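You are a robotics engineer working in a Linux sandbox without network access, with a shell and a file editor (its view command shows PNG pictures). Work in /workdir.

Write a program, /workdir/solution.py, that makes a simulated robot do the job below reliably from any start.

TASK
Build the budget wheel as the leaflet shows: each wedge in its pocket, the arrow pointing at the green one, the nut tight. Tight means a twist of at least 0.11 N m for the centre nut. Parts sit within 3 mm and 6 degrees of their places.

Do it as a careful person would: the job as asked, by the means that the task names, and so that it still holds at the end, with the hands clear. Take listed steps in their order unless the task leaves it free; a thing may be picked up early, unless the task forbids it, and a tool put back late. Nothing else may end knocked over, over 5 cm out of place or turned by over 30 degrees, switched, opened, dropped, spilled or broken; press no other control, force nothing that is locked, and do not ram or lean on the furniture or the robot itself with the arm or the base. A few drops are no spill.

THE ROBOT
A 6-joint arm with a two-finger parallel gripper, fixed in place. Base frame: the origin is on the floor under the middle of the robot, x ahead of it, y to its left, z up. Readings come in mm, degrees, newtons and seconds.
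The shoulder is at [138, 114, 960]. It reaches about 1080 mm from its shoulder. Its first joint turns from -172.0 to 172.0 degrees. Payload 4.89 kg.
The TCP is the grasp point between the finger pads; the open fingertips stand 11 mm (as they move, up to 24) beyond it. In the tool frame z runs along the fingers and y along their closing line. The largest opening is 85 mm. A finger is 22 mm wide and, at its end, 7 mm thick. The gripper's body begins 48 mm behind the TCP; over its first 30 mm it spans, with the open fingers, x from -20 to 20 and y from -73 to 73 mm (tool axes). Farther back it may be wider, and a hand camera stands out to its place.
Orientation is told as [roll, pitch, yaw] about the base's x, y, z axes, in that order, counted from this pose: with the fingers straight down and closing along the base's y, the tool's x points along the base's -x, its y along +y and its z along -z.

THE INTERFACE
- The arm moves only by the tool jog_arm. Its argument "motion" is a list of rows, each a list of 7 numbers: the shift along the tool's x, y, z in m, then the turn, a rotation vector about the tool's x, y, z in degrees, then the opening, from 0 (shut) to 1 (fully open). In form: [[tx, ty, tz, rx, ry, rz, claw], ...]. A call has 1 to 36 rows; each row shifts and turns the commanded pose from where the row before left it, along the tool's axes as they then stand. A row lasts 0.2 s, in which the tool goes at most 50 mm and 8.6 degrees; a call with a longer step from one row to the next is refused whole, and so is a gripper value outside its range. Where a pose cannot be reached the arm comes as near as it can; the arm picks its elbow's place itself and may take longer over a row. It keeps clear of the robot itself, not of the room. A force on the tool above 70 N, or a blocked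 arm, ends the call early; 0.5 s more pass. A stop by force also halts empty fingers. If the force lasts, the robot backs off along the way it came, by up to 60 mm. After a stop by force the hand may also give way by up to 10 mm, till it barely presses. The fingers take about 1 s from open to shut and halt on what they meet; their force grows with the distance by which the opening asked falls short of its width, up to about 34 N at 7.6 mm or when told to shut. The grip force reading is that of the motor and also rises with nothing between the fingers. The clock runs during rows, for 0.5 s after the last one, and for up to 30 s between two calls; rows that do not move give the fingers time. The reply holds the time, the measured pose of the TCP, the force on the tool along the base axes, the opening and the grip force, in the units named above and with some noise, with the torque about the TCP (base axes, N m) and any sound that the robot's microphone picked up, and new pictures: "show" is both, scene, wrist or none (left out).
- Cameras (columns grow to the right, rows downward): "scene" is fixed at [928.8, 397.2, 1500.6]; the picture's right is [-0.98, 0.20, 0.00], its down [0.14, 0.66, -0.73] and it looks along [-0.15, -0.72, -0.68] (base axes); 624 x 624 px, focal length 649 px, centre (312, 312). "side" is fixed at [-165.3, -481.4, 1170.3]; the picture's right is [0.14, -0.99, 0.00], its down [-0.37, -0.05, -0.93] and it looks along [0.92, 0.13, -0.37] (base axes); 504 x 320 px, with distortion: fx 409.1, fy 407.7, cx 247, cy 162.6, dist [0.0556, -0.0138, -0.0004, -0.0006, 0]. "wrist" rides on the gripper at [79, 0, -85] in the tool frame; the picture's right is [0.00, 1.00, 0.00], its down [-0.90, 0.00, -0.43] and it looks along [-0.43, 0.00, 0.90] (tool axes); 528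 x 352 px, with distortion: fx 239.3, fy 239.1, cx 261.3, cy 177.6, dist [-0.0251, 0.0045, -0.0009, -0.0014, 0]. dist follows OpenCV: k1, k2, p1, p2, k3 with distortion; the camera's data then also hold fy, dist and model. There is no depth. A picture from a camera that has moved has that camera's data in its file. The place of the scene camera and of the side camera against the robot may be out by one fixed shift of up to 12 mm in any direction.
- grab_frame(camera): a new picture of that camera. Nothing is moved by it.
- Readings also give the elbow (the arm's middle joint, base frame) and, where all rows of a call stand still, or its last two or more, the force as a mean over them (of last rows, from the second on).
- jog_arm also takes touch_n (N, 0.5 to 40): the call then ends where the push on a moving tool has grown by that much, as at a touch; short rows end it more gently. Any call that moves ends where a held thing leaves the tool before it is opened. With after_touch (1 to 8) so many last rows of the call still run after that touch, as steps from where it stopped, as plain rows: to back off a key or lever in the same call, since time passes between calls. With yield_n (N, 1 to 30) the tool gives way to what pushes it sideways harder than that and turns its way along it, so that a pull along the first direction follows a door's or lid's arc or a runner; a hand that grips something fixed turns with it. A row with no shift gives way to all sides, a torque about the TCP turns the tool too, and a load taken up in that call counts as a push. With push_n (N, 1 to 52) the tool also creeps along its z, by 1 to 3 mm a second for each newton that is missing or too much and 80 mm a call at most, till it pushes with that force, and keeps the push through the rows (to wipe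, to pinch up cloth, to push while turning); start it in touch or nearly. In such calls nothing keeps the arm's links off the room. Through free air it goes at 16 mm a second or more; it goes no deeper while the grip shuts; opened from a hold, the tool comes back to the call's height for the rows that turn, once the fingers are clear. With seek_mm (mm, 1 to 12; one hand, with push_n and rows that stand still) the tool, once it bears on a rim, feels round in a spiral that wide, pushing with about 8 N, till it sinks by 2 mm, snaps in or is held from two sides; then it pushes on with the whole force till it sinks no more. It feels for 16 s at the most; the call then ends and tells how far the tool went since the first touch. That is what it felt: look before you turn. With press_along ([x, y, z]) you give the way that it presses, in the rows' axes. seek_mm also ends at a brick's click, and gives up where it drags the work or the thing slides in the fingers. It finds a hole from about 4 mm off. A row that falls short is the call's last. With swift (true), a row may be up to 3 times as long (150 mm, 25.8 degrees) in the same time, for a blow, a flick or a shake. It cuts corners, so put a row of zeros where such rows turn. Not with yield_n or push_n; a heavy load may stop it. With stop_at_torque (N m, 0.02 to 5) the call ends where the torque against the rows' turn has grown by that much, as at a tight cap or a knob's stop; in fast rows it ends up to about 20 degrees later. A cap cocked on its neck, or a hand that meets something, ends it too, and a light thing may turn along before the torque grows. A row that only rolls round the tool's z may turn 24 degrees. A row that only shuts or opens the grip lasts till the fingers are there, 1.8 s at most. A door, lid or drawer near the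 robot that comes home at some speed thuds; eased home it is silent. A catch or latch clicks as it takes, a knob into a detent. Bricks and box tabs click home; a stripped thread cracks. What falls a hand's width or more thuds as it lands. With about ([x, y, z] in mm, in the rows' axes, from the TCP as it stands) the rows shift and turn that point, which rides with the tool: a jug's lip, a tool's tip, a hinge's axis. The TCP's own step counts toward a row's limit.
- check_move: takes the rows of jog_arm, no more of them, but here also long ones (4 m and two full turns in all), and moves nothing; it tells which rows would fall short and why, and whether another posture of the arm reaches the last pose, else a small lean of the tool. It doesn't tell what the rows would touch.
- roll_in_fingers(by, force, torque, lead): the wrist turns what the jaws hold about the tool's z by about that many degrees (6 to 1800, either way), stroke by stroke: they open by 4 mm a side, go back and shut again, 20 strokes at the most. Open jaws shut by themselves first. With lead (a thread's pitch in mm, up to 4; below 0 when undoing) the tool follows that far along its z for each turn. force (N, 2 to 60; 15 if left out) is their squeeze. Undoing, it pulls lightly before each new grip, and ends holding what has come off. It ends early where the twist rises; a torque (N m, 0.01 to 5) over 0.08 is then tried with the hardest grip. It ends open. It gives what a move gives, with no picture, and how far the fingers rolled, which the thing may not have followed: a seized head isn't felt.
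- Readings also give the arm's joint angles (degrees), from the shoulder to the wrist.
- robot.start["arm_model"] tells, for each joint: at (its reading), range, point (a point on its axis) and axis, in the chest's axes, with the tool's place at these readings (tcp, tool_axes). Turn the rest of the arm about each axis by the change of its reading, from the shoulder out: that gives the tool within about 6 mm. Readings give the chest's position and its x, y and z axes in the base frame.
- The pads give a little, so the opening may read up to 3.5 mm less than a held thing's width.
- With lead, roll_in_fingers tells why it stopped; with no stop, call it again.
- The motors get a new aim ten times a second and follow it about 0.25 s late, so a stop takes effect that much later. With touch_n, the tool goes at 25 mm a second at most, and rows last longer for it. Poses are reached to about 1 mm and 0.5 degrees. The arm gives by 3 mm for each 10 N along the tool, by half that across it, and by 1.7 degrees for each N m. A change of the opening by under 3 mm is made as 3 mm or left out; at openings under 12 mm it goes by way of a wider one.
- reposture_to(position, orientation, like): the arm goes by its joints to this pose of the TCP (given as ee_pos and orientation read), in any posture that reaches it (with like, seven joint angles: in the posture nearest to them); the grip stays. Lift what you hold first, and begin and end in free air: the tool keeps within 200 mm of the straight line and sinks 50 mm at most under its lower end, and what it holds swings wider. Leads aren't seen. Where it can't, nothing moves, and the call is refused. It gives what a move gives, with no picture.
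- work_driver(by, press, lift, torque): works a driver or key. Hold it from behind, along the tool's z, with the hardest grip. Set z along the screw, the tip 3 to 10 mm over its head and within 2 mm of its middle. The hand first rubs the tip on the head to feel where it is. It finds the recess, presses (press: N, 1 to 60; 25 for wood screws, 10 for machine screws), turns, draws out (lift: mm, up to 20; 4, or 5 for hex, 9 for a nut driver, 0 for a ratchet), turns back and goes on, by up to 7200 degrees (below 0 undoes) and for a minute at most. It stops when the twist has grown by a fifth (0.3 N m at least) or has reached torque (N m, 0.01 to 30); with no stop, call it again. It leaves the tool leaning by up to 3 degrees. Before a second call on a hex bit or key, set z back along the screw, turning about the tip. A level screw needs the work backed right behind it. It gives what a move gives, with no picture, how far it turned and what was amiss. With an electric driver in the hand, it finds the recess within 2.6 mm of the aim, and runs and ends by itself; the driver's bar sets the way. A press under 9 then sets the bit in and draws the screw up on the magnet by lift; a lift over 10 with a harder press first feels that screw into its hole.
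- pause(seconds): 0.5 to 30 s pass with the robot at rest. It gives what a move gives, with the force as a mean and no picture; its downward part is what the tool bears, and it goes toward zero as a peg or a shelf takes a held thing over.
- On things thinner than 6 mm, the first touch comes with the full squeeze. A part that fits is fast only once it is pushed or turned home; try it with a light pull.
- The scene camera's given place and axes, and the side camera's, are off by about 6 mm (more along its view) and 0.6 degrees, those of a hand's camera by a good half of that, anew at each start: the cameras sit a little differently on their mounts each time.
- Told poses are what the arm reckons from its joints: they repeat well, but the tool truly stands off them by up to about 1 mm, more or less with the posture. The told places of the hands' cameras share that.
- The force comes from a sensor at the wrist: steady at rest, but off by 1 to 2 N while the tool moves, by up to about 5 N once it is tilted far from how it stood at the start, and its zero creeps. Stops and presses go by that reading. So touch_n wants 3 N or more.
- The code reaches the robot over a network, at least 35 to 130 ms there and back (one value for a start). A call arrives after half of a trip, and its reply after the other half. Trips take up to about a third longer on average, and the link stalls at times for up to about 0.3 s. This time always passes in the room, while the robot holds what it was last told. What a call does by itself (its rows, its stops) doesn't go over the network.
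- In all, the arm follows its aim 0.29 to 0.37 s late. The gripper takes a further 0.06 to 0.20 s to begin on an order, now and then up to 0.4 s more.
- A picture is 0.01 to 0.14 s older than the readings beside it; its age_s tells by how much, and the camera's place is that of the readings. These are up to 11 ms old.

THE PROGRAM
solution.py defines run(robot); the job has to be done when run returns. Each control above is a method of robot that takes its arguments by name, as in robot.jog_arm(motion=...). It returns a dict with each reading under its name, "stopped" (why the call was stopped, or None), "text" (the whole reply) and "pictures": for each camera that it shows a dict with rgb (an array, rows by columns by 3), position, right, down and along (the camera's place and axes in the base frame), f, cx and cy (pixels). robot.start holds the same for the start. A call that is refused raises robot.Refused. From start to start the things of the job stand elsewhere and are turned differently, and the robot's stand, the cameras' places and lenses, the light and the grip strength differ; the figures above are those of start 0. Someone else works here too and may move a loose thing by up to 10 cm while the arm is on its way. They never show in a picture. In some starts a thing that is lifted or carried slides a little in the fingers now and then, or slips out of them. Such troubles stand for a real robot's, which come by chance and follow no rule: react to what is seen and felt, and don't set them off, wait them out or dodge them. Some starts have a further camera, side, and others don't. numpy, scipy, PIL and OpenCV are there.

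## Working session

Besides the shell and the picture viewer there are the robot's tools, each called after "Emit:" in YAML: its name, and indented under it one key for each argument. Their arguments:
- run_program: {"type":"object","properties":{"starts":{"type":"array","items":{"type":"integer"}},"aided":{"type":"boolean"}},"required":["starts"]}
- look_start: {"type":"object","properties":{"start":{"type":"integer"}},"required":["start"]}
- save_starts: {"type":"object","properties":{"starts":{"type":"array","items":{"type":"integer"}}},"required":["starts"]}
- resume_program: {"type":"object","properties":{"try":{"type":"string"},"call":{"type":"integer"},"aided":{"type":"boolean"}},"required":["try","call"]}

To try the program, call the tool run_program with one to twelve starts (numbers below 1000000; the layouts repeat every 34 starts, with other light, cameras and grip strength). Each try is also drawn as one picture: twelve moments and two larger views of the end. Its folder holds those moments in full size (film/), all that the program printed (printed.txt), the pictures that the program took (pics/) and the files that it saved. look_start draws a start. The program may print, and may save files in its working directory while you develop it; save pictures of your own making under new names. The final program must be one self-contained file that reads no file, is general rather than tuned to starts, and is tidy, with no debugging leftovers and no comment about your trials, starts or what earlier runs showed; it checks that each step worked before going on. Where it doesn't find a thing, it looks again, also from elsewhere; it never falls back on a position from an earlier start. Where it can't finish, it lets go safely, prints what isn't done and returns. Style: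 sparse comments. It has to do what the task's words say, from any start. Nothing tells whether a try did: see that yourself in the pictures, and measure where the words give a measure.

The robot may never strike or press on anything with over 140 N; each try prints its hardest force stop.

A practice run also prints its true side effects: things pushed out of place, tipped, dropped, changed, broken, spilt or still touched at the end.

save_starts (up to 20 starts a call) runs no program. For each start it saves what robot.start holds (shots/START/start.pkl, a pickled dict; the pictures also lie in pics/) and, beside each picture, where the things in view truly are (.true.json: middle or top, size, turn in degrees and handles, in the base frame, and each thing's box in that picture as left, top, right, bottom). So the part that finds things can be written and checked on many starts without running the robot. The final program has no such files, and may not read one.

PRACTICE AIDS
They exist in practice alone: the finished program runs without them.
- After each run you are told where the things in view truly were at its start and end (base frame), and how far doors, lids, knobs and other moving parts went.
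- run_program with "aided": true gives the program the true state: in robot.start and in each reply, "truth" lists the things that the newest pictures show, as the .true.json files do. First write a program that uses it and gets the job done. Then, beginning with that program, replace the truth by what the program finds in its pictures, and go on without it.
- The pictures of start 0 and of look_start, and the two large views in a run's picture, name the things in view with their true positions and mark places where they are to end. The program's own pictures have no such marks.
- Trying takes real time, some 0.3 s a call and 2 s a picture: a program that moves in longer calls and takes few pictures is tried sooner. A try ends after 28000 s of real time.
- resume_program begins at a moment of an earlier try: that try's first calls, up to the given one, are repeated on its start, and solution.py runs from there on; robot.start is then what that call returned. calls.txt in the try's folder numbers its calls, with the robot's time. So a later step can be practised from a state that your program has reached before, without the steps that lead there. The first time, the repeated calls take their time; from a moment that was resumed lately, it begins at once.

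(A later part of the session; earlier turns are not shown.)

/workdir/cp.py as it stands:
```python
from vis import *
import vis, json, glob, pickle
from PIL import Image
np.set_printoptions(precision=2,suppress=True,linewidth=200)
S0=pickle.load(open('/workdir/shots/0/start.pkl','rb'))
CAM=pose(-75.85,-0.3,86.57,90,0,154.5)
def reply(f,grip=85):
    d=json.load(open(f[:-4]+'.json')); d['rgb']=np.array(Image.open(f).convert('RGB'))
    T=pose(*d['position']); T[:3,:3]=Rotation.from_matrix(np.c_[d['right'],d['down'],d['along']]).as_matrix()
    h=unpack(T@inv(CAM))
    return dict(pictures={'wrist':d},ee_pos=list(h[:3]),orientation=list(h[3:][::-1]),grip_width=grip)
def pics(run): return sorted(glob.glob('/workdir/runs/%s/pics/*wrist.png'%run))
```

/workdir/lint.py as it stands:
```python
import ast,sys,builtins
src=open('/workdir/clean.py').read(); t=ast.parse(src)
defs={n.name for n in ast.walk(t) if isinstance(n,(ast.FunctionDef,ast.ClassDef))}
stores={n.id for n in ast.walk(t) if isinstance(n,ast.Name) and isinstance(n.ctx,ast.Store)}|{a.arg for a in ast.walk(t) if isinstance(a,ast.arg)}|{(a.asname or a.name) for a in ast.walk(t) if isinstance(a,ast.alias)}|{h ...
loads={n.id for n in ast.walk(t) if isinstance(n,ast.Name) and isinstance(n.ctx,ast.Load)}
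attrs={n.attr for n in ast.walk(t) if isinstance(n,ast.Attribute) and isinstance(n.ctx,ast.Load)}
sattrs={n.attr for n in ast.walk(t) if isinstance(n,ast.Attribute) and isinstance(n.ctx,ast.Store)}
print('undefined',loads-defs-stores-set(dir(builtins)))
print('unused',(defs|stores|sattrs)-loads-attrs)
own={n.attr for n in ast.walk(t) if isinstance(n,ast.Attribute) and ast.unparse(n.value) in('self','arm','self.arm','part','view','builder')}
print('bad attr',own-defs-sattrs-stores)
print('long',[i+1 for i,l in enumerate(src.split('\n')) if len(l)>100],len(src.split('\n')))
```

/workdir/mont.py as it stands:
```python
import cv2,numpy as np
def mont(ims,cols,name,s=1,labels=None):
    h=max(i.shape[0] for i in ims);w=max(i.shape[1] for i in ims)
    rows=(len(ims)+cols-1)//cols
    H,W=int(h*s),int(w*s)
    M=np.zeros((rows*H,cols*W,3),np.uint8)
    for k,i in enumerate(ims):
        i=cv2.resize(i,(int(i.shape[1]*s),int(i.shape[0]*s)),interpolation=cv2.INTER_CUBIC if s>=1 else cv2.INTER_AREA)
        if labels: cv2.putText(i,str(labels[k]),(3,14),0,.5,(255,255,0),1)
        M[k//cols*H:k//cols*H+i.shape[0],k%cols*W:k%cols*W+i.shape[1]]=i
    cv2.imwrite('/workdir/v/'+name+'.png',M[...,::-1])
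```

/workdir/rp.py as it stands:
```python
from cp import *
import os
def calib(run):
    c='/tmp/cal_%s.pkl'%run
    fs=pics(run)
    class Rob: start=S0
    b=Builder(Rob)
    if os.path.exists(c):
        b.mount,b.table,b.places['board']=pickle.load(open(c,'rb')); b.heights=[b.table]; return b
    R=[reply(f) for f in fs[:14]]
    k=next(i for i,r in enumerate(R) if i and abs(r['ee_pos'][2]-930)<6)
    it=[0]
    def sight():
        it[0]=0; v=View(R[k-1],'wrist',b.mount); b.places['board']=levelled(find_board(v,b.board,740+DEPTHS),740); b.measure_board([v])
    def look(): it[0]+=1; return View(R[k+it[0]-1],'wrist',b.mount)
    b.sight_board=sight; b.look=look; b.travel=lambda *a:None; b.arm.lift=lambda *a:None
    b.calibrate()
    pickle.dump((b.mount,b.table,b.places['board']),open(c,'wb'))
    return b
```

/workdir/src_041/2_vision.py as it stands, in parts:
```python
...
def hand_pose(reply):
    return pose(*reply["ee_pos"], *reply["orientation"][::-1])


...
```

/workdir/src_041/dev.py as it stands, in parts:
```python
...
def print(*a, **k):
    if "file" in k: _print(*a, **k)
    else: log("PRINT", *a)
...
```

Emit:
run_program:
  starts: [672589,800362,55559,803152,480323,524592,633973,306078,966495,85352,298567,398970]

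```text
start 672589: the program ran to its end; ended at 957 s after 420 calls; force stops 0; side effects: none; picture: runs/042_start672589/film.png
truly, at the start (base frame, mm): round budget board middle [670.0, -334.0, 772.0], turned 39.0 degrees; blue wedge middle [603.0, -668.0, 757.0], turned -65.0 degrees; orange wedge middle [846.0, -172.0, 757.0], turned 47.0 degrees; purple wedge middle [434.0, -410.0, 757.0], turned -137.0 degrees; green wedge middle [456.0, -564.0, 757.0], turned -133.0 degrees; red wedge middle [776.0, -33.0, 757.0], turned 46.0 degrees; teal wedge middle [560.0, -498.0, 757.0], turned -133.0 degrees; yellow wedge middle [716.0, -120.0, 757.0], turned -69.0 degrees; pink wedge middle [373.0, -505.0, 757.0], turned -128.0 degrees; hub disc middle [907.0, -59.0, 745.0], turned -157.0 degrees; pointer arrow middle [522.0, -454.0, 745.0], turned 48.0 degrees; centre nut middle [689.0, -562.0, 748.0], turned -48.0 degrees
truly, at the end (base frame, mm): round budget board middle [670.0, -333.0, 772.0], turned 39.0 degrees; blue wedge middle [633.0, -376.0, 775.0], turned -130.0 degrees; orange wedge middle [705.0, -377.0, 775.0], turned -51.0 degrees; purple wedge middle [726.0, -338.0, 775.0], turned -5.0 degrees; green wedge middle [714.0, -298.0, 775.0], turned 39.0 degrees; red wedge middle [674.0, -277.0, 775.0], turned 86.0 degrees; teal wedge middle [641.0, -285.0, 775.0], turned 121.0 degrees; yellow wedge middle [622.0, -304.0, 775.0], turned 149.0 degrees; pink wedge middle [614.0, -323.0, 775.0], turned 170.0 degrees; hub disc middle [670.0, -333.0, 777.0], turned 177.0 degrees; pointer arrow middle [681.0, -324.0, 787.0], turned 39.0 degrees; centre nut middle [670.0, -333.0, 800.0], turned -49.0 degrees; wheel leaflet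 middle [1035.0, -207.0, 873.0], turned -135.0 degrees
truly, parts that move: third window handle turns from 0 (shut) to 90 (open) degrees: 0 at the start, 0 to 0 on the way, 0 at the end
red: it slipped out of the fingers
yellow: it would not go in
The wheel is built and its nut is tight.

start 800362: the program ran to its end; ended at 896 s after 354 calls; force stops 0; side effects: none; picture: runs/042_start800362/film.png
truly, at the start (base frame, mm): round budget board middle [617.0, -349.0, 772.0], turned -51.0 degrees; blue wedge middle [508.0, -714.0, 757.0], turned 96.0 degrees; orange wedge middle [792.0, -202.0, 757.0], turned 49.0 degrees; purple wedge middle [390.0, -434.0, 757.0], turned 70.0 degrees; green wedge middle [418.0, -586.0, 757.0], turned 171.0 degrees; red wedge middle [750.0, -84.0, 757.0], turned 31.0 degrees; teal wedge middle [635.0, -620.0, 757.0], turned -91.0 degrees; yellow wedge middle [664.0, -143.0, 757.0], turned -67.0 degrees; pink wedge middle [302.0, -509.0, 757.0], turned -131.0 degrees; hub disc middle [950.0, -53.0, 745.0], turned -139.0 degrees; pointer arrow middle [558.0, -544.0, 745.0], turned 171.0 degrees; centre nut middle [803.0, -452.0, 748.0], turned 101.0 degrees
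truly, at the end (base frame, mm): round budget board middle [617.0, -349.0, 772.0], turned -51.0 degrees; blue wedge middle [574.0, -312.0, 775.0], turned 140.0 degrees; orange wedge middle [573.0, -384.0, 775.0], turned -141.0 degrees; purple wedge middle [613.0, -405.0, 775.0], turned -94.0 degrees; green wedge middle [653.0, -392.0, 775.0], turned -51.0 degrees; red wedge middle [674.0, -353.0, 775.0], turned -4.0 degrees; teal wedge middle [665.0, -319.0, 775.0], turned 32.0 degrees; yellow wedge middle [646.0, -300.0, 775.0], turned 59.0 degrees; pink wedge middle [627.0, -293.0, 775.0], turned 81.0 degrees; hub disc middle [618.0, -349.0, 777.0], turned -173.0 degrees; pointer arrow middle [626.0, -359.0, 787.0], turned -50.0 degrees; centre nut middle [617.0, -349.0, 800.0], turned 86.0 degrees; wheel leaflet middle [1000.0, -243.0, 873.0], turned -135.0 degrees
truly, parts that move: third window handle turns from 0 (shut) to 90 (open) degrees: 0 at the start, 0 to 0 on the way, 0 at the end
red: it slipped out of the fingers
nut: it slipped out of the fingers
The wheel is built and its nut is tight.

start 55559: the program ran to its end; ended at 845 s after 325 calls; force stops 0; side effects: none; picture: runs/042_start55559/film.png
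truly, at the start (base frame, mm): round budget board middle [648.0, -306.0, 772.0], turned -139.0 degrees; blue wedge middle [494.0, -653.0, 757.0], turned -156.0 degrees; orange wedge middle [782.0, -156.0, 757.0], turned 150.0 degrees; purple wedge middle [415.0, -309.0, 757.0], turned -140.0 degrees; green wedge middle [386.0, -464.0, 757.0], turned 126.0 degrees; red wedge middle [832.0, 16.0, 757.0], turned -133.0 degrees; teal wedge middle [525.0, -491.0, 757.0], turned 37.0 degrees; yellow wedge middle [694.0, -81.0, 757.0], turned 130.0 degrees; pink wedge middle [300.0, -404.0, 757.0], turned 132.0 degrees; hub disc middle [889.0, 98.0, 745.0], turned -44.0 degrees; pointer arrow middle [461.0, -379.0, 745.0], turned 53.0 degrees; centre nut middle [594.0, -532.0, 748.0], turned 6.0 degrees
truly, at the end (base frame, mm): round budget board middle [647.0, -305.0, 772.0], turned -139.0 degrees; blue wedge middle [682.0, -261.0, 775.0], turned 52.0 degrees; orange wedge middle [610.0, -262.0, 775.0], turned 131.0 degrees; purple wedge middle [591.0, -302.0, 775.0], turned 178.0 degrees; green wedge middle [605.0, -342.0, 775.0], turned -139.0 degrees; red wedge middle [645.0, -361.0, 775.0], turned -92.0 degrees; teal wedge middle [679.0, -352.0, 775.0], turned -56.0 degrees; yellow wedge middle [696.0, -332.0, 775.0], turned -29.0 degrees; pink wedge middle [703.0, -313.0, 775.0], turned -7.0 degrees; hub disc middle [647.0, -305.0, 777.0], turned -84.0 degrees; pointer arrow middle [637.0, -314.0, 787.0], turned -139.0 degrees; centre nut middle [647.0, -305.0, 800.0], turned 24.0 degrees; wheel leaflet middle [1000.0, -172.0, 873.0], turned -135.0 degrees
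truly, parts that move: third window handle turns from 0 (shut) to 90 (open) degrees: 0 at the start, 0 to 0 on the way, 0 at the end
red: it slipped out of the fingers
The wheel is built and its nut is tight.

start 803152: the program ran to its end; ended at 940 s after 396 calls; force stops 0; side effects: none; picture: runs/042_start803152/film.png
truly, at the start (base frame, mm): round budget board middle [662.0, -340.0, 772.0], turned 131.0 degrees; blue wedge middle [598.0, -664.0, 757.0], turned 133.0 degrees; orange wedge middle [853.0, -220.0, 757.0], turned 42.0 degrees; purple wedge middle [462.0, -403.0, 757.0], turned -124.0 degrees; green wedge middle [468.0, -614.0, 757.0], turned -131.0 degrees; red wedge middle [927.0, -103.0, 757.0], turned 7.0 degrees; teal wedge middle [594.0, -532.0, 757.0], turned -156.0 degrees; yellow wedge middle [740.0, -143.0, 757.0], turned 102.0 degrees; pink wedge middle [401.0, -480.0, 757.0], turned 161.0 degrees; hub disc middle [1054.0, -28.0, 745.0], turned -63.0 degrees; pointer arrow middle [514.0, -479.0, 745.0], turned -148.0 degrees; centre nut middle [711.0, -500.0, 748.0], turned 118.0 degrees
truly, at the end (base frame, mm): round budget board middle [662.0, -340.0, 772.0], turned 131.0 degrees; blue wedge middle [706.0, -374.0, 775.0], turned -38.0 degrees; orange wedge middle [704.0, -303.0, 775.0], turned 41.0 degrees; purple wedge middle [664.0, -284.0, 775.0], turned 88.0 degrees; green wedge middle [625.0, -297.0, 775.0], turned 131.0 degrees; red wedge middle [605.0, -338.0, 775.0], turned 178.0 degrees; teal wedge middle [615.0, -371.0, 775.0], turned -146.0 degrees; yellow wedge middle [635.0, -389.0, 775.0], turned -119.0 degrees; pink wedge middle [654.0, -396.0, 775.0], turned -98.0 degrees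; hub disc middle [662.0, -340.0, 777.0], turned -93.0 degrees; pointer arrow middle [653.0, -329.0, 787.0], turned 131.0 degrees; centre nut middle [662.0, -340.0, 800.0], turned 113.0 degrees; wheel leaflet middle [1062.0, -243.0, 873.0], turned -135.0 degrees
truly, parts that move: third window handle turns from 0 (shut) to 90 (open) degrees: 0 at the start, 0 to 0 on the way, 0 at the end
orange: it slipped out of the fingers
yellow: it would not go in
The wheel is built and its nut is tight.

start 480323: the program ran to its end; ended at 776 s after 315 calls; force stops 0; side effects: none; picture: runs/042_start480323/film.png
truly, at the start (base frame, mm): round budget board middle [586.0, -480.0, 772.0], turned 138.0 degrees; blue wedge middle [493.0, -689.0, 757.0], turned -45.0 degrees; orange wedge middle [676.0, -222.0, 757.0], turned 42.0 degrees; purple wedge middle [286.0, -511.0, 757.0], turned 34.0 degrees; green wedge middle [321.0, -668.0, 757.0], turned -35.0 degrees; red wedge middle [711.0, -102.0, 757.0], turned 32.0 degrees; teal wedge middle [461.0, -607.0, 757.0], turned -135.0 degrees; yellow wedge middle [562.0, -188.0, 757.0], turned 36.0 degrees; pink wedge middle [231.0, -608.0, 757.0], turned -36.0 degrees; hub disc middle [796.0, -22.0, 745.0], turned -138.0 degrees; pointer arrow middle [394.0, -565.0, 745.0], turned -39.0 degrees; centre nut middle [687.0, -596.0, 748.0], turned -42.0 degrees; wheel leaflet middle [920.0, -313.0, 873.0], turned -135.0 degrees
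truly, at the end (base frame, mm): round budget board middle [586.0, -480.0, 772.0], turned 138.0 degrees; blue wedge middle [634.0, -509.0, 775.0], turned -31.0 degrees; orange wedge middle [623.0, -438.0, 775.0], turned 48.0 degrees; purple wedge middle [581.0, -424.0, 775.0], turned 95.0 degrees; green wedge middle [543.0, -443.0, 775.0], turned 138.0 degrees; red wedge middle [530.0, -485.0, 775.0], turned -175.0 degrees; teal wedge middle [543.0, -517.0, 775.0], turned -139.0 degrees; yellow wedge middle [565.0, -533.0, 775.0], turned -112.0 degrees; pink wedge middle [585.0, -536.0, 775.0], turned -90.0 degrees; hub disc middle [586.0, -481.0, 777.0], turned 178.0 degrees; pointer arrow middle [575.0, -471.0, 787.0], turned 138.0 degrees; centre nut middle [586.0, -480.0, 800.0], turned -47.0 degrees; wheel leaflet middle [920.0, -313.0, 873.0], turned -135.0 degrees
The wheel is built and its nut is tight.

start 524592: the program ran to its end; ended at 811 s after 349 calls; force stops 0; side effects: none; picture: runs/042_start524592/film.png
truly, at the start (base frame, mm): round budget board middle [618.0, -522.0, 772.0], turned -131.0 degrees; blue wedge middle [496.0, -864.0, 757.0], turned 83.0 degrees; orange wedge middle [739.0, -370.0, 757.0], turned -119.0 degrees; purple wedge middle [362.0, -583.0, 757.0], turned -5.0 degrees; green wedge middle [393.0, -740.0, 757.0], turned -129.0 degrees; red wedge middle [879.0, -195.0, 757.0], turned 33.0 degrees; teal wedge middle [575.0, -753.0, 757.0], turned 133.0 degrees; yellow wedge middle [609.0, -299.0, 757.0], turned -109.0 degrees; pink wedge middle [293.0, -652.0, 757.0], turned -62.0 degrees; hub disc middle [727.0, -211.0, 745.0], turned -49.0 degrees; pointer arrow middle [475.0, -629.0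, 745.0], turned 0.0 degrees; centre nut middle [671.0, -689.0, 748.0], turned -174.0 degrees
truly, at the end (base frame, mm): round budget board middle [618.0, -521.0, 772.0], turned -131.0 degrees; blue wedge middle [646.0, -472.0, 775.0], turned 60.0 degrees; orange wedge middle [575.0, -485.0, 775.0], turned 139.0 degrees; purple wedge middle [562.0, -527.0, 775.0], turned -173.0 degrees; green wedge middle [581.0, -563.0, 775.0], turned -131.0 degrees; red wedge middle [625.0, -577.0, 775.0], turned -84.0 degrees; teal wedge middle [656.0, -562.0, 775.0], turned -48.0 degrees; yellow wedge middle [671.0, -541.0, 775.0], turned -21.0 degrees; pink wedge middle [674.0, -520.0, 775.0], turned 1.0 degrees; hub disc middle [618.0, -521.0, 777.0], turned -72.0 degrees; pointer arrow middle [609.0, -531.0, 787.0], turned -131.0 degrees; centre nut middle [618.0, -521.0, 800.0], turned -177.0 degrees; wheel leaflet middle [988.0, -382.0, 873.0], turned -135.0 degrees
truly, parts that move: third window handle turns from 0 (shut) to 90 (open) degrees: 0 at the start, 0 to 0 on the way, 0 at the end
red: it slipped out of the fingers
The wheel is built and its nut is tight.

start 633973: the program ran to its end; ended at 925 s after 379 calls; force stops 0; side effects: none; picture: runs/042_start633973/film.png
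truly, at the start (base frame, mm): round budget board middle [573.0, -322.0, 772.0], turned 134.0 degrees; blue wedge middle [548.0, -618.0, 757.0], turned -151.0 degrees; orange wedge middle [741.0, -200.0, 757.0], turned 46.0 degrees; purple wedge middle [337.0, -414.0, 757.0], turned -171.0 degrees; green wedge middle [373.0, -553.0, 757.0], turned 138.0 degrees; red wedge middle [832.0, 12.0, 757.0], turned -34.0 degrees; teal wedge middle [604.0, -504.0, 757.0], turned -142.0 degrees; yellow wedge middle [689.0, -122.0, 757.0], turned -122.0 degrees; pink wedge middle [250.0, -471.0, 757.0], turned 171.0 degrees; hub disc middle [686.0, -7.0, 745.0], turned -156.0 degrees; pointer arrow middle [470.0, -490.0, 745.0], turned 151.0 degrees; centre nut middle [702.0, -420.0, 748.0], turned -127.0 degrees
truly, at the end (base frame, mm): round budget board middle [573.0, -321.0, 772.0], turned 134.0 degrees; blue wedge middle [620.0, -354.0, 775.0], turned -35.0 degrees; orange wedge middle [613.0, -282.0, 775.0], turned 44.0 degrees; purple wedge middle [572.0, -265.0, 775.0], turned 91.0 degrees; green wedge middle [534.0, -281.0, 775.0], turned 134.0 degrees; red wedge middle [517.0, -322.0, 775.0], turned -179.0 degrees; teal wedge middle [528.0, -355.0, 775.0], turned -143.0 degrees; yellow wedge middle [548.0, -372.0, 775.0], turned -116.0 degrees; pink wedge middle [568.0, -378.0, 775.0], turned -94.0 degrees; hub disc middle [573.0, -322.0, 777.0], turned 169.0 degrees; pointer arrow middle [563.0, -311.0, 787.0], turned 133.0 degrees; centre nut middle [573.0, -321.0, 800.0], turned -143.0 degrees; wheel leaflet middle [964.0, -208.0, 873.0], turned -135.0 degrees
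truly, parts that move: third window handle turns from 0 (shut) to 90 (open) degrees: 0 at the start, 0 to 0 on the way, 0 at the end
orange: it does not lie in its place
purple: it slipped out of the fingers
The wheel is built and its nut is tight.

start 306078: the program ran to its end; ended at 723 s after 286 calls; force stops 0; side effects: none; picture: runs/042_start306078/film.png
truly, at the start (base frame, mm): round budget board middle [673.0, -319.0, 772.0], turned -137.0 degrees; blue wedge middle [541.0, -631.0, 757.0], turned -134.0 degrees; orange wedge middle [808.0, -149.0, 757.0], turned 45.0 degrees; purple wedge middle [469.0, -370.0, 757.0], turned -22.0 degrees; green wedge middle [429.0, -547.0, 757.0], turned -135.0 degrees; red wedge middle [816.0, 11.0, 757.0], turned 35.0 degrees; teal wedge middle [634.0, -552.0, 757.0], turned 147.0 degrees; yellow wedge middle [636.0, -97.0, 757.0], turned -113.0 degrees; pink wedge middle [364.0, -434.0, 757.0], turned 31.0 degrees; hub disc middle [899.0, -77.0, 745.0], turned -163.0 degrees; pointer arrow middle [512.0, -477.0, 745.0], turned -161.0 degrees; centre nut middle [598.0, -458.0, 748.0], turned 71.0 degrees
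truly, at the end (base frame, mm): round budget board middle [673.0, -318.0, 772.0], turned -138.0 degrees; blue wedge middle [707.0, -273.0, 775.0], turned 53.0 degrees; orange wedge middle [634.0, -276.0, 775.0], turned 133.0 degrees; purple wedge middle [617.0, -317.0, 775.0], turned 179.0 degrees; green wedge middle [631.0, -356.0, 775.0], turned -138.0 degrees; red wedge middle [672.0, -374.0, 775.0], turned -91.0 degrees; teal wedge middle [705.0, -364.0, 775.0], turned -55.0 degrees; yellow wedge middle [723.0, -345.0, 775.0], turned -28.0 degrees; pink wedge middle [729.0, -324.0, 775.0], turned -6.0 degrees; hub disc middle [673.0, -318.0, 777.0], turned 168.0 degrees; pointer arrow middle [662.0, -328.0, 787.0], turned -137.0 degrees; centre nut middle [673.0, -318.0, 800.0], turned 73.0 degrees; wheel leaflet middle [1035.0, -207.0, 873.0], turned -135.0 degrees
truly, parts that move: third window handle turns from 0 (shut) to 90 (open) degrees: 0 at the start, 0 to 0 on the way, 0 at the end
The wheel is built and its nut is tight.

start 966495: the program ran to its end; ended at 758 s after 327 calls; force stops 0; side effects: none; picture: runs/042_start966495/film.png
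truly, at the start (base frame, mm): round budget board middle [552.0, -317.0, 772.0], turned -135.0 degrees; blue wedge middle [555.0, -620.0, 757.0], turned 45.0 degrees; orange wedge middle [736.0, -194.0, 757.0], turned 42.0 degrees; purple wedge middle [374.0, -370.0, 757.0], turned 160.0 degrees; green wedge middle [384.0, -570.0, 757.0], turned 86.0 degrees; red wedge middle [747.0, -10.0, 757.0], turned 78.0 degrees; teal wedge middle [585.0, -502.0, 757.0], turned -140.0 degrees; yellow wedge middle [619.0, -114.0, 757.0], turned -175.0 degrees; pink wedge middle [235.0, -479.0, 757.0], turned 54.0 degrees; hub disc middle [897.0, -35.0, 745.0], turned 152.0 degrees; pointer arrow middle [465.0, -463.0, 745.0], turned 35.0 degrees; centre nut middle [706.0, -491.0, 748.0], turned -26.0 degrees
truly, at the end (base frame, mm): round budget board middle [552.0, -317.0, 772.0], turned -135.0 degrees; blue wedge middle [584.0, -270.0, 775.0], turned 56.0 degrees; orange wedge middle [512.0, -277.0, 775.0], turned 135.0 degrees; purple wedge middle [496.0, -318.0, 775.0], turned -178.0 degrees; green wedge middle [513.0, -357.0, 775.0], turned -135.0 degrees; red wedge middle [555.0, -373.0, 775.0], turned -88.0 degrees; teal wedge middle [587.0, -361.0, 775.0], turned -52.0 degrees; yellow wedge middle [603.0, -340.0, 775.0], turned -25.0 degrees; pink wedge middle [609.0, -320.0, 775.0], turned -3.0 degrees; hub disc middle [552.0, -316.0, 777.0], turned 115.0 degrees; pointer arrow middle [542.0, -327.0, 787.0], turned -136.0 degrees; centre nut middle [552.0, -317.0, 800.0], turned -32.0 degrees; wheel leaflet middle [969.0, -207.0, 873.0], turned -136.0 degrees
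truly, parts that move: third window handle turns from 0 (shut) to 90 (open) degrees: 0 at the start, 0 to 0 on the way, 0 at the end
The wheel is built and its nut is tight.

start 85352: the program ran to its end; ended at 752 s after 308 calls; force stops 0; side effects: none; picture: runs/042_start85352/film.png
truly, at the start (base frame, mm): round budget board middle [566.0, -353.0, 772.0], turned -135.0 degrees; blue wedge middle [446.0, -711.0, 757.0], turned -142.0 degrees; orange wedge middle [780.0, -133.0, 757.0], turned -9.0 degrees; purple wedge middle [342.0, -399.0, 757.0], turned -57.0 degrees; green wedge middle [350.0, -618.0, 757.0], turned -135.0 degrees; red wedge middle [709.0, -38.0, 757.0], turned 45.0 degrees; teal wedge middle [472.0, -563.0, 757.0], turned -55.0 degrees; yellow wedge middle [619.0, -171.0, 757.0], turned 79.0 degrees; pink wedge middle [266.0, -528.0, 757.0], turned -86.0 degrees; hub disc middle [891.0, -13.0, 745.0], turned -29.0 degrees; pointer arrow middle [436.0, -448.0, 745.0], turned -158.0 degrees; centre nut middle [567.0, -604.0, 748.0], turned -110.0 degrees
truly, at the end (base frame, mm): round budget board middle [566.0, -352.0, 772.0], turned -135.0 degrees; blue wedge middle [598.0, -306.0, 775.0], turned 56.0 degrees; orange wedge middle [526.0, -313.0, 775.0], turned 135.0 degrees; purple wedge middle [510.0, -355.0, 775.0], turned -178.0 degrees; green wedge middle [526.0, -392.0, 775.0], turned -135.0 degrees; red wedge middle [568.0, -408.0, 775.0], turned -88.0 degrees; teal wedge middle [600.0, -397.0, 775.0], turned -52.0 degrees; yellow wedge middle [617.0, -376.0, 775.0], turned -25.0 degrees; pink wedge middle [622.0, -356.0, 775.0], turned -3.0 degrees; hub disc middle [567.0, -353.0,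 777.0], turned -65.0 degrees; pointer arrow middle [556.0, -363.0, 787.0], turned -135.0 degrees; centre nut middle [566.0, -352.0, 800.0], turned -78.0 degrees; wheel leaflet middle [929.0, -243.0, 873.0], turned -135.0 degrees
truly, parts that move: third window handle turns from 0 (shut) to 90 (open) degrees: 0 at the start, 0 to 0 on the way, 0 at the end
The wheel is built and its nut is tight.

start 298567: the program ran to its end; ended at 823 s after 317 calls; force stops 0; side effects: none; picture: runs/042_start298567/film.png
truly, at the start (base frame, mm): round budget board middle [628.0, -436.0, 772.0], turned 127.0 degrees; blue wedge middle [560.0, -826.0, 757.0], turned -138.0 degrees; orange wedge middle [826.0, -310.0, 757.0], turned 137.0 degrees; purple wedge middle [370.0, -520.0, 757.0], turned -127.0 degrees; green wedge middle [441.0, -701.0, 757.0], turned 38.0 degrees; red wedge middle [802.0, -126.0, 757.0], turned 125.0 degrees; teal wedge middle [586.0, -671.0, 757.0], turned 2.0 degrees; yellow wedge middle [708.0, -216.0, 757.0], turned -104.0 degrees; pink wedge middle [341.0, -655.0, 757.0], turned -103.0 degrees; hub disc middle [893.0, -212.0, 745.0], turned -171.0 degrees; pointer arrow middle [492.0, -598.0, 745.0], turned -134.0 degrees; centre nut middle [684.0, -741.0, 748.0], turned 173.0 degrees
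truly, at the end (base frame, mm): round budget board middle [628.0, -435.0, 772.0], turned 127.0 degrees; blue wedge middle [671.0, -473.0, 775.0], turned -42.0 degrees; orange wedge middle [673.0, -401.0, 775.0], turned 37.0 degrees; purple wedge middle [635.0, -379.0, 775.0], turned 84.0 degrees; green wedge middle [594.0, -390.0, 775.0], turned 127.0 degrees; red wedge middle [572.0, -429.0, 775.0], turned 174.0 degrees; teal wedge middle [580.0, -463.0, 775.0], turned -150.0 degrees; yellow wedge middle [597.0, -482.0, 775.0], turned -123.0 degrees; pink wedge middle [617.0, -491.0, 775.0], turned -102.0 degrees; hub disc middle [629.0, -435.0, 777.0], turned 162.0 degrees; pointer arrow middle [620.0, -424.0, 787.0], turned 128.0 degrees; centre nut middle [628.0, -435.0, 800.0], turned 173.0 degrees; wheel leaflet middle [1035.0, -349.0, 873.0], turned -135.0 degrees
The wheel is built and its nut is tight.

start 398970: the program ran to its end; ended at 914 s after 359 calls; force stops 0; side effects: none; picture: runs/042_start398970/film.png
truly, at the start (base frame, mm): round budget board middle [645.0, -427.0, 772.0], turned -135.0 degrees; blue wedge middle [583.0, -702.0, 757.0], turned 144.0 degrees; orange wedge middle [762.0, -246.0, 757.0], turned -105.0 degrees; purple wedge middle [417.0, -451.0, 757.0], turned -68.0 degrees; green wedge middle [397.0, -647.0, 757.0], turned 116.0 degrees; red wedge middle [808.0, -113.0, 757.0], turned -179.0 degrees; teal wedge middle [547.0, -581.0, 757.0], turned 9.0 degrees; yellow wedge middle [605.0, -246.0, 757.0], turned -123.0 degrees; pink wedge middle [355.0, -530.0, 757.0], turned 40.0 degrees; hub disc middle [886.0, -215.0, 745.0], turned -125.0 degrees; pointer arrow middle [472.0, -532.0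, 745.0], turned -131.0 degrees; centre nut middle [772.0, -542.0, 748.0], turned -142.0 degrees
truly, at the end (base frame, mm): round budget board middle [645.0, -426.0, 772.0], turned -135.0 degrees; blue wedge middle [677.0, -380.0, 775.0], turned 56.0 degrees; orange wedge middle [605.0, -387.0, 775.0], turned 135.0 degrees; purple wedge middle [588.0, -428.0, 775.0], turned -178.0 degrees; green wedge middle [605.0, -466.0, 775.0], turned -135.0 degrees; red wedge middle [646.0, -483.0, 775.0], turned -88.0 degrees; teal wedge middle [679.0, -471.0, 775.0], turned -52.0 degrees; yellow wedge middle [696.0, -450.0, 775.0], turned -26.0 degrees; pink wedge middle [701.0, -429.0, 775.0], turned -4.0 degrees; hub disc middle [645.0, -426.0, 777.0], turned -152.0 degrees; pointer arrow middle [636.0, -436.0, 787.0], turned -135.0 degrees; centre nut middle [645.0, -426.0, 800.0], turned -150.0 degrees; wheel leaflet middle [1000.0, -313.0, 873.0], turned -135.0 degrees
truly, parts that move: third window handle turns from 0 (shut) to 90 (open) degrees: 0 at the start, 0 to 0 on the way, 0 at the end
green: it slipped out of the fingers
teal: it slipped out of the fingers
The wheel is built and its nut is tight.
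```

```bash
cd /workdir && ./py - <<'EOF'
from rp import *
from mont import mont
ims=[];lab=[]
for d in sorted(glob.glob('runs/042_*')):
    r=d.split('/')[-1]; f=pics(r)[-2]
    ims.append(cv2.imread(f)[60:300,140:390,::-1].copy()); lab.append(r[9:])
mont(ims,6,'a',1.1,lab)
ims=[];lab=[]
for r in ('042_start672589','042_start803152'):
    fs=pics(r); P=np.array([reply(f)['ee_pos'] for f in fs])
    k=next(i for i in range(len(fs)-7) if np.ptp(P[i:i+7,:2],axis=0).max()<12)
    print(r,[(fs[i].split('/')[-1][:3],P[i].tolist(),np.round(reply(fs[i])['orientation'],1).tolist()) for i in range(k-2,k+9)])
    for i in (k-1,k,k+1,k+6):
        ims.append(cv2.imread(fs[i])[...,::-1].copy()); lab.append(fs[i].split('/')[-1][:3])
fs=pics('042_start633973')
for f in fs[20:28]: ims.append(cv2.imread(f)[...,::-1].copy()); lab.append(f.split('/')[-1][:3])
mont(ims,4,'b',.9,lab)
EOF
```

```text
042_start672589 [('233', [722.7724325216456, -137.84625717539043, 857.4461130798953], [0.1, -0.2, 11.2]), ('236', [724.1868243175805, -137.43577854927506, 808.19689639479], [-0.3, 0.2, 11.1]), ('241', [606.7767719850203, -294.82114856729424, 859.6036341363293], [-0.0, 0.5, -131.6]), ('243', [606.8964741991508, -294.9403218037671, 818.3047876198912], [-0.0, 0.5, -131.6]), ('252', [605.8539058126238, -295.22826902936373, 822.6117423294803], [0.4, 1.6, -131.1]), ('262', [603.8245133060042, -296.1891027487077, 823.3730217301444], [0.0, 1.9, -130.8]), ('270', [604.4495646478633, -296.72088037655453, 822.9708647809332], [-0.1, 2.5, -130.8]), ('277', [604.3212412699421, -296.65512481964356, 823.1316757750391], [-0.0, 2.2, -130.4]), ('284', [604.2408064604023, -297.08880037884546, 822.8804735775343], [0.1, 2.3, -130.5]), ('293', [604.0446741074294, -296.7237474492261, 823.1800884333738], [0.0, 2.6, -130.6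]), ('301', [605.6152944738369, -296.37110721243096, 823.1631670494593], [-0.0, 3.1, -130.4])]
042_start803152 [('216', [734.4478808686041, -123.8792989796504, 855.7542581684539], [-0.2, 0.4, 12.0]), ('219', [734.7607566202879, -123.70338046933013, 807.0924560116144], [0.2, 0.3, 12.0]), ('225', [623.9260205929959, -406.1175858932235, 858.0891471162602], [0.0, 0.4, 151.3]), ('228', [624.0822692158272, -405.3708687926519, 815.2557942812955], [0.4, -0.5, 151.1]), ('242', [625.3954222147811, -406.0684736753471, 817.3460267906319], [0.3, -0.3, 151.9]), ('249', [625.4210919946244, -406.9270487693275, 817.1464259372408], [0.3, -0.3, 151.7]), ('258', [625.2880667757122, -405.3988428440347, 816.6991844391232], [0.2, 0.3, 151.8]), ('267', [625.1951275436838, -406.04772738184033, 816.9576423795999], [0.3, -0.0, 152.1]), ('275', [625.946940324252, -405.8972703570871, 817.2154319760626], [0.4, 0.1, 152.3]), ('283', [625.7174727954834, -405.6311104764625, 817.0811201984691], [0.3, 0.5, 152.5]), ('289', [625.5118522480941, -405.7208217410189, 817.3694933300833], [0.1, 0.4, 152.5])]
```

View /workdir/v/a.png

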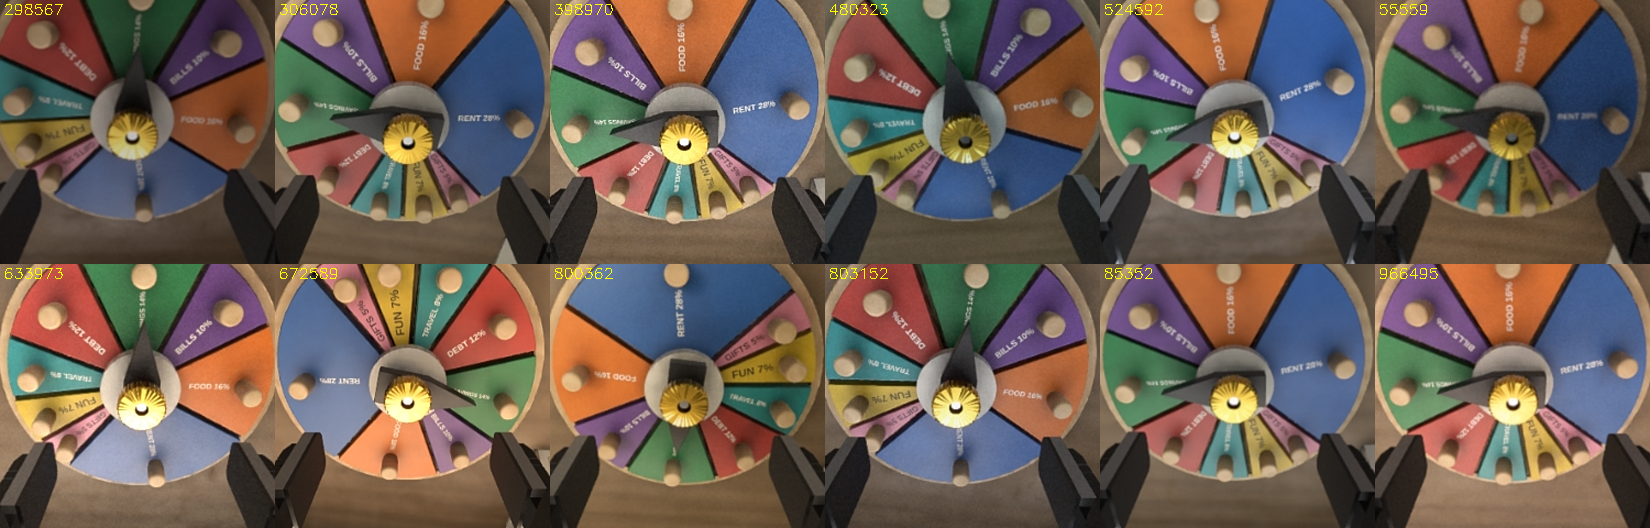

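View /workdir/v/b.png

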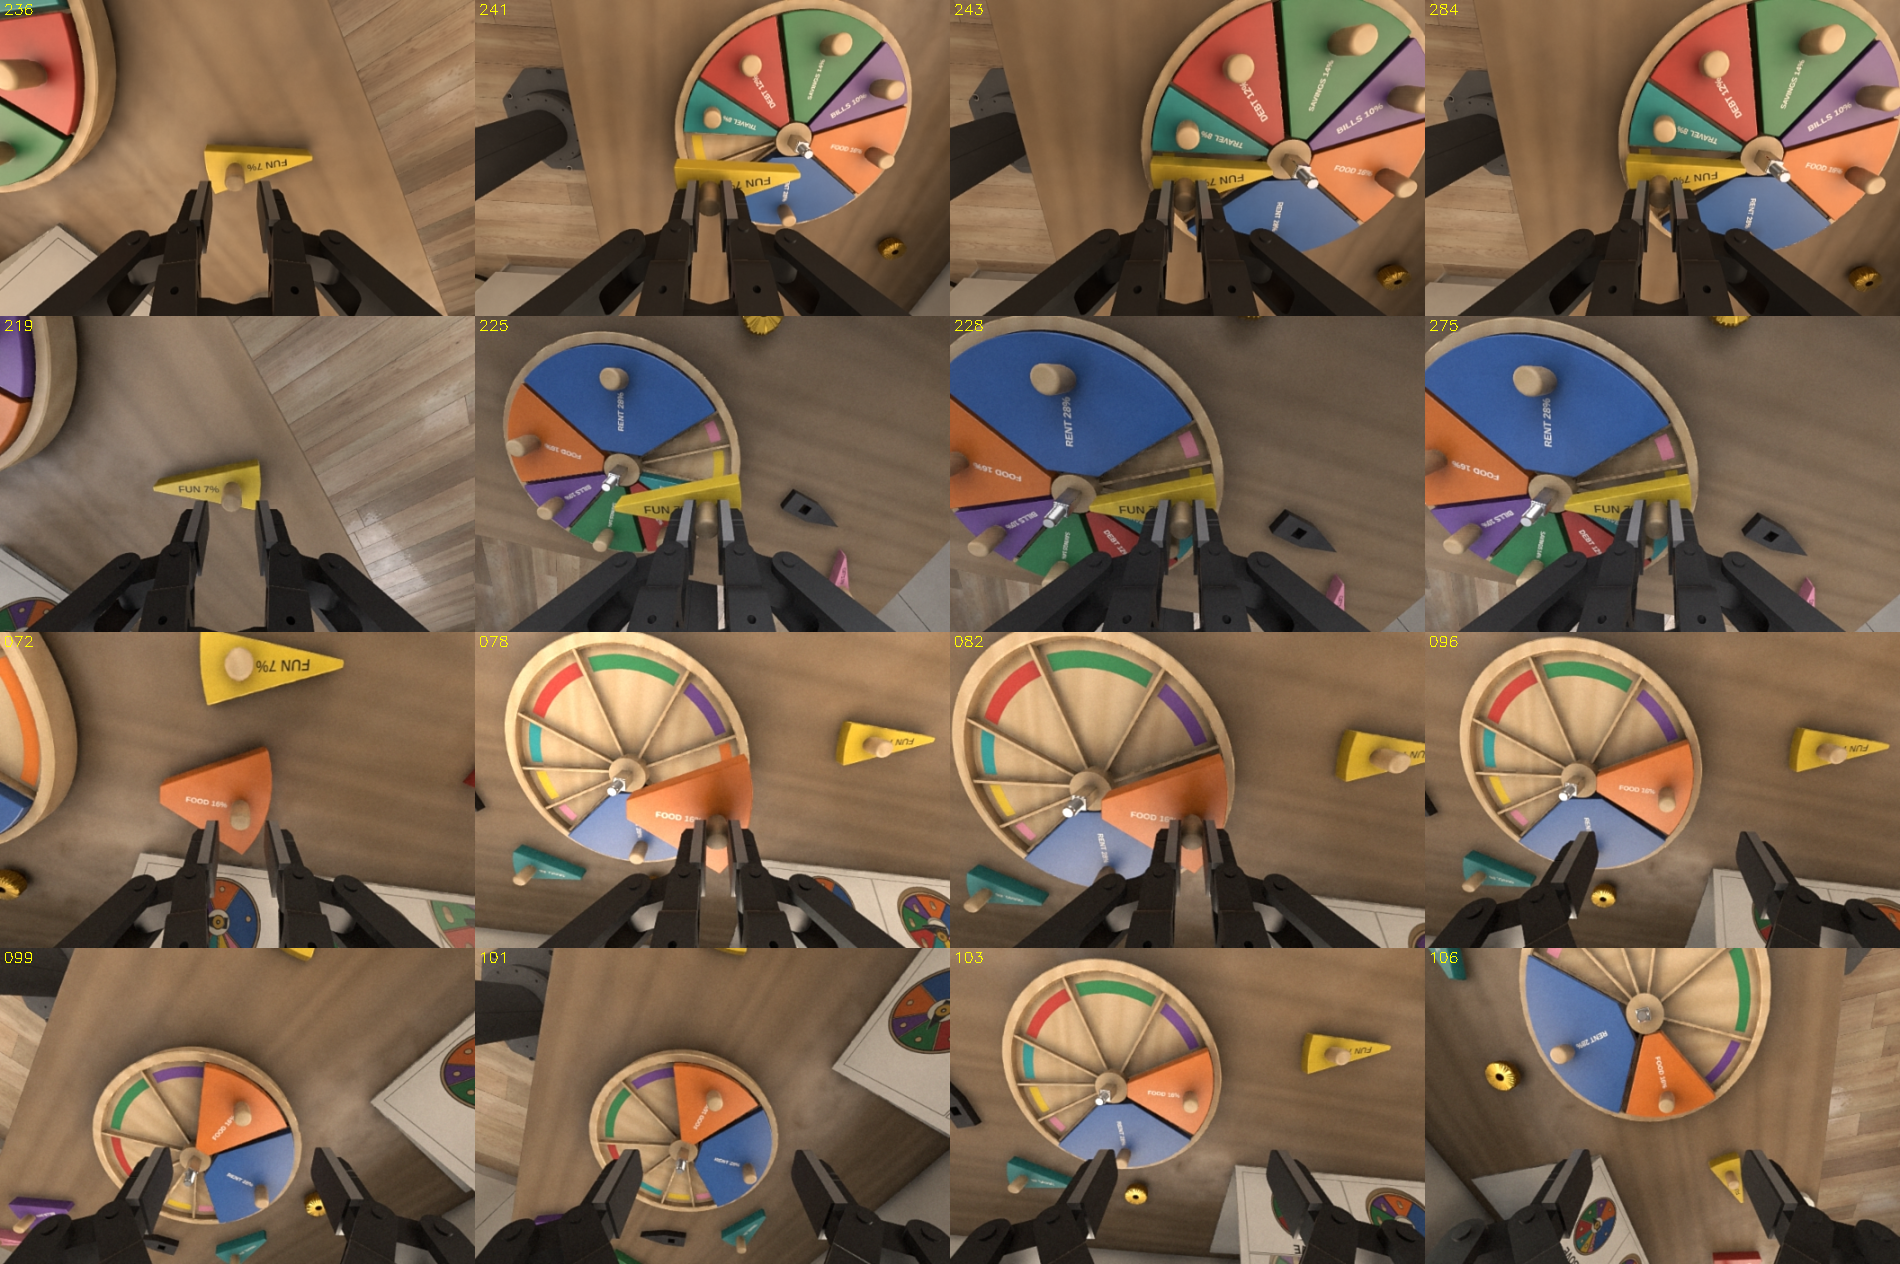

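```bash
cd /workdir && cmp solution.py good_041.py && grep -n "#" solution.py | cut -c1-150; grep -nE "open\(|truth|pickle|print\(|import " solution.py; ./py lint.py
```

```text
19:# Per cent of the wheel, anticlockwise. The board's x axis halves the green pocket.
25:# Ranges of hue, saturation and value, once the wood in a picture is scaled to WOOD.
42:DESK_HEIGHT = 740  # a usual desk; the true height is measured on the board
43:DEPTHS = np.array([0, -8, 8, -16, 16, -24, 24])  # how far off an uncalibrated camera may see it
44:FLOOR, RIM, BOSS, SQUARE, STUD = 18, 25, 32, 51, 64  # heights on the board
45:KNOB_RADIUS = 75  # from the wheel's middle
46:THREAD, THREAD_LENGTH = 1.25, 7.5  # the nut's way per turn and in all
47:TIGHT = 0.2  # N m; the 0.11 asked for and a margin for the sensor's noise
50:CARRY = 76  # height of a carried part above the table
51:HOVER = 26  # height above the grip for the last look at a part
53:            (100, 0, -22, -35)]  # height, yaw, pitch and outward shift for the calibration
54:SWEEP = [(0, -60, 10), (-22, -60, 10), (-14, 40, 0), (10, 30, 0), (24, -30, 10)]  # turn, out, pitch
55:LOOKOUTS = [(0, 0), (60, 0), (-60, -40), (0, -120)]  # yaw and outward shift of a whole sweep
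56:FLAT = (5, 5, 0.4, 10, 0.05, 0.05)  # doubt in the pose of a thing that lies on the table
64:# ---------------------------------------------------------------- geometry
173:        self.width = width  # between the fingers
174:        self.tips = tips  # height of the fingertips in the grip
175:        self.entry = entry  # height on the board where its close fit begins
178:        self.least = 0.4 if name in ("arrow", "nut") else 0.6  # share of its edges that shows
382:# ---------------------------------------------------------------- vision
746:# ---------------------------------------------------------------- arm
865:# ---------------------------------------------------------------- the job
872:        self.heights = DESK_HEIGHT + DEPTHS  # where the hand camera may see the table
874:        self.places = {}  # last seen poses of the board and the loose parts
875:        self.fixtures = {}  # poses of the leaflet and the wall
876:        self.footprints = []  # points known to be on the table
877:        self.blocked = []  # hand poses where a grip met something
878:        self.held = None  # the held part's pose in the hand frame
919:    # ------------------------------------------------------------ finding things
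1062:        # One view can't tell the small nut's depth, so a middling fit is no sign of a slide.
1071:    # ------------------------------------------------------------ handling
1156:        if hemmed_in:  # it is only lifted out, by its faces
1164:        else:  # its pose once it has tipped the rest of the way by itself
1252:    # ------------------------------------------------------------ building
1300:            for _ in range(2):  # the first touch may be a mere brush against the edge
6:from functools import partial
7:from itertools import product
9:import cv2
10:import numpy as np
11:from numpy.linalg import inv, norm
12:from scipy.optimize import least_squares
13:from scipy.spatial import ConvexHull
14:from scipy.spatial.transform import Rotation
1371:                print(f"{part.name}: {trouble}")
1412:        print("Stopped:", trouble)
1414:        print("Not fitted:", ", ".join(builder.missing()))
1416:        print("The wheel is built and its nut is tight.")
undefined set()
unused {'_', '__init__', 'run'}
bad attr set()
long [] 1417
```

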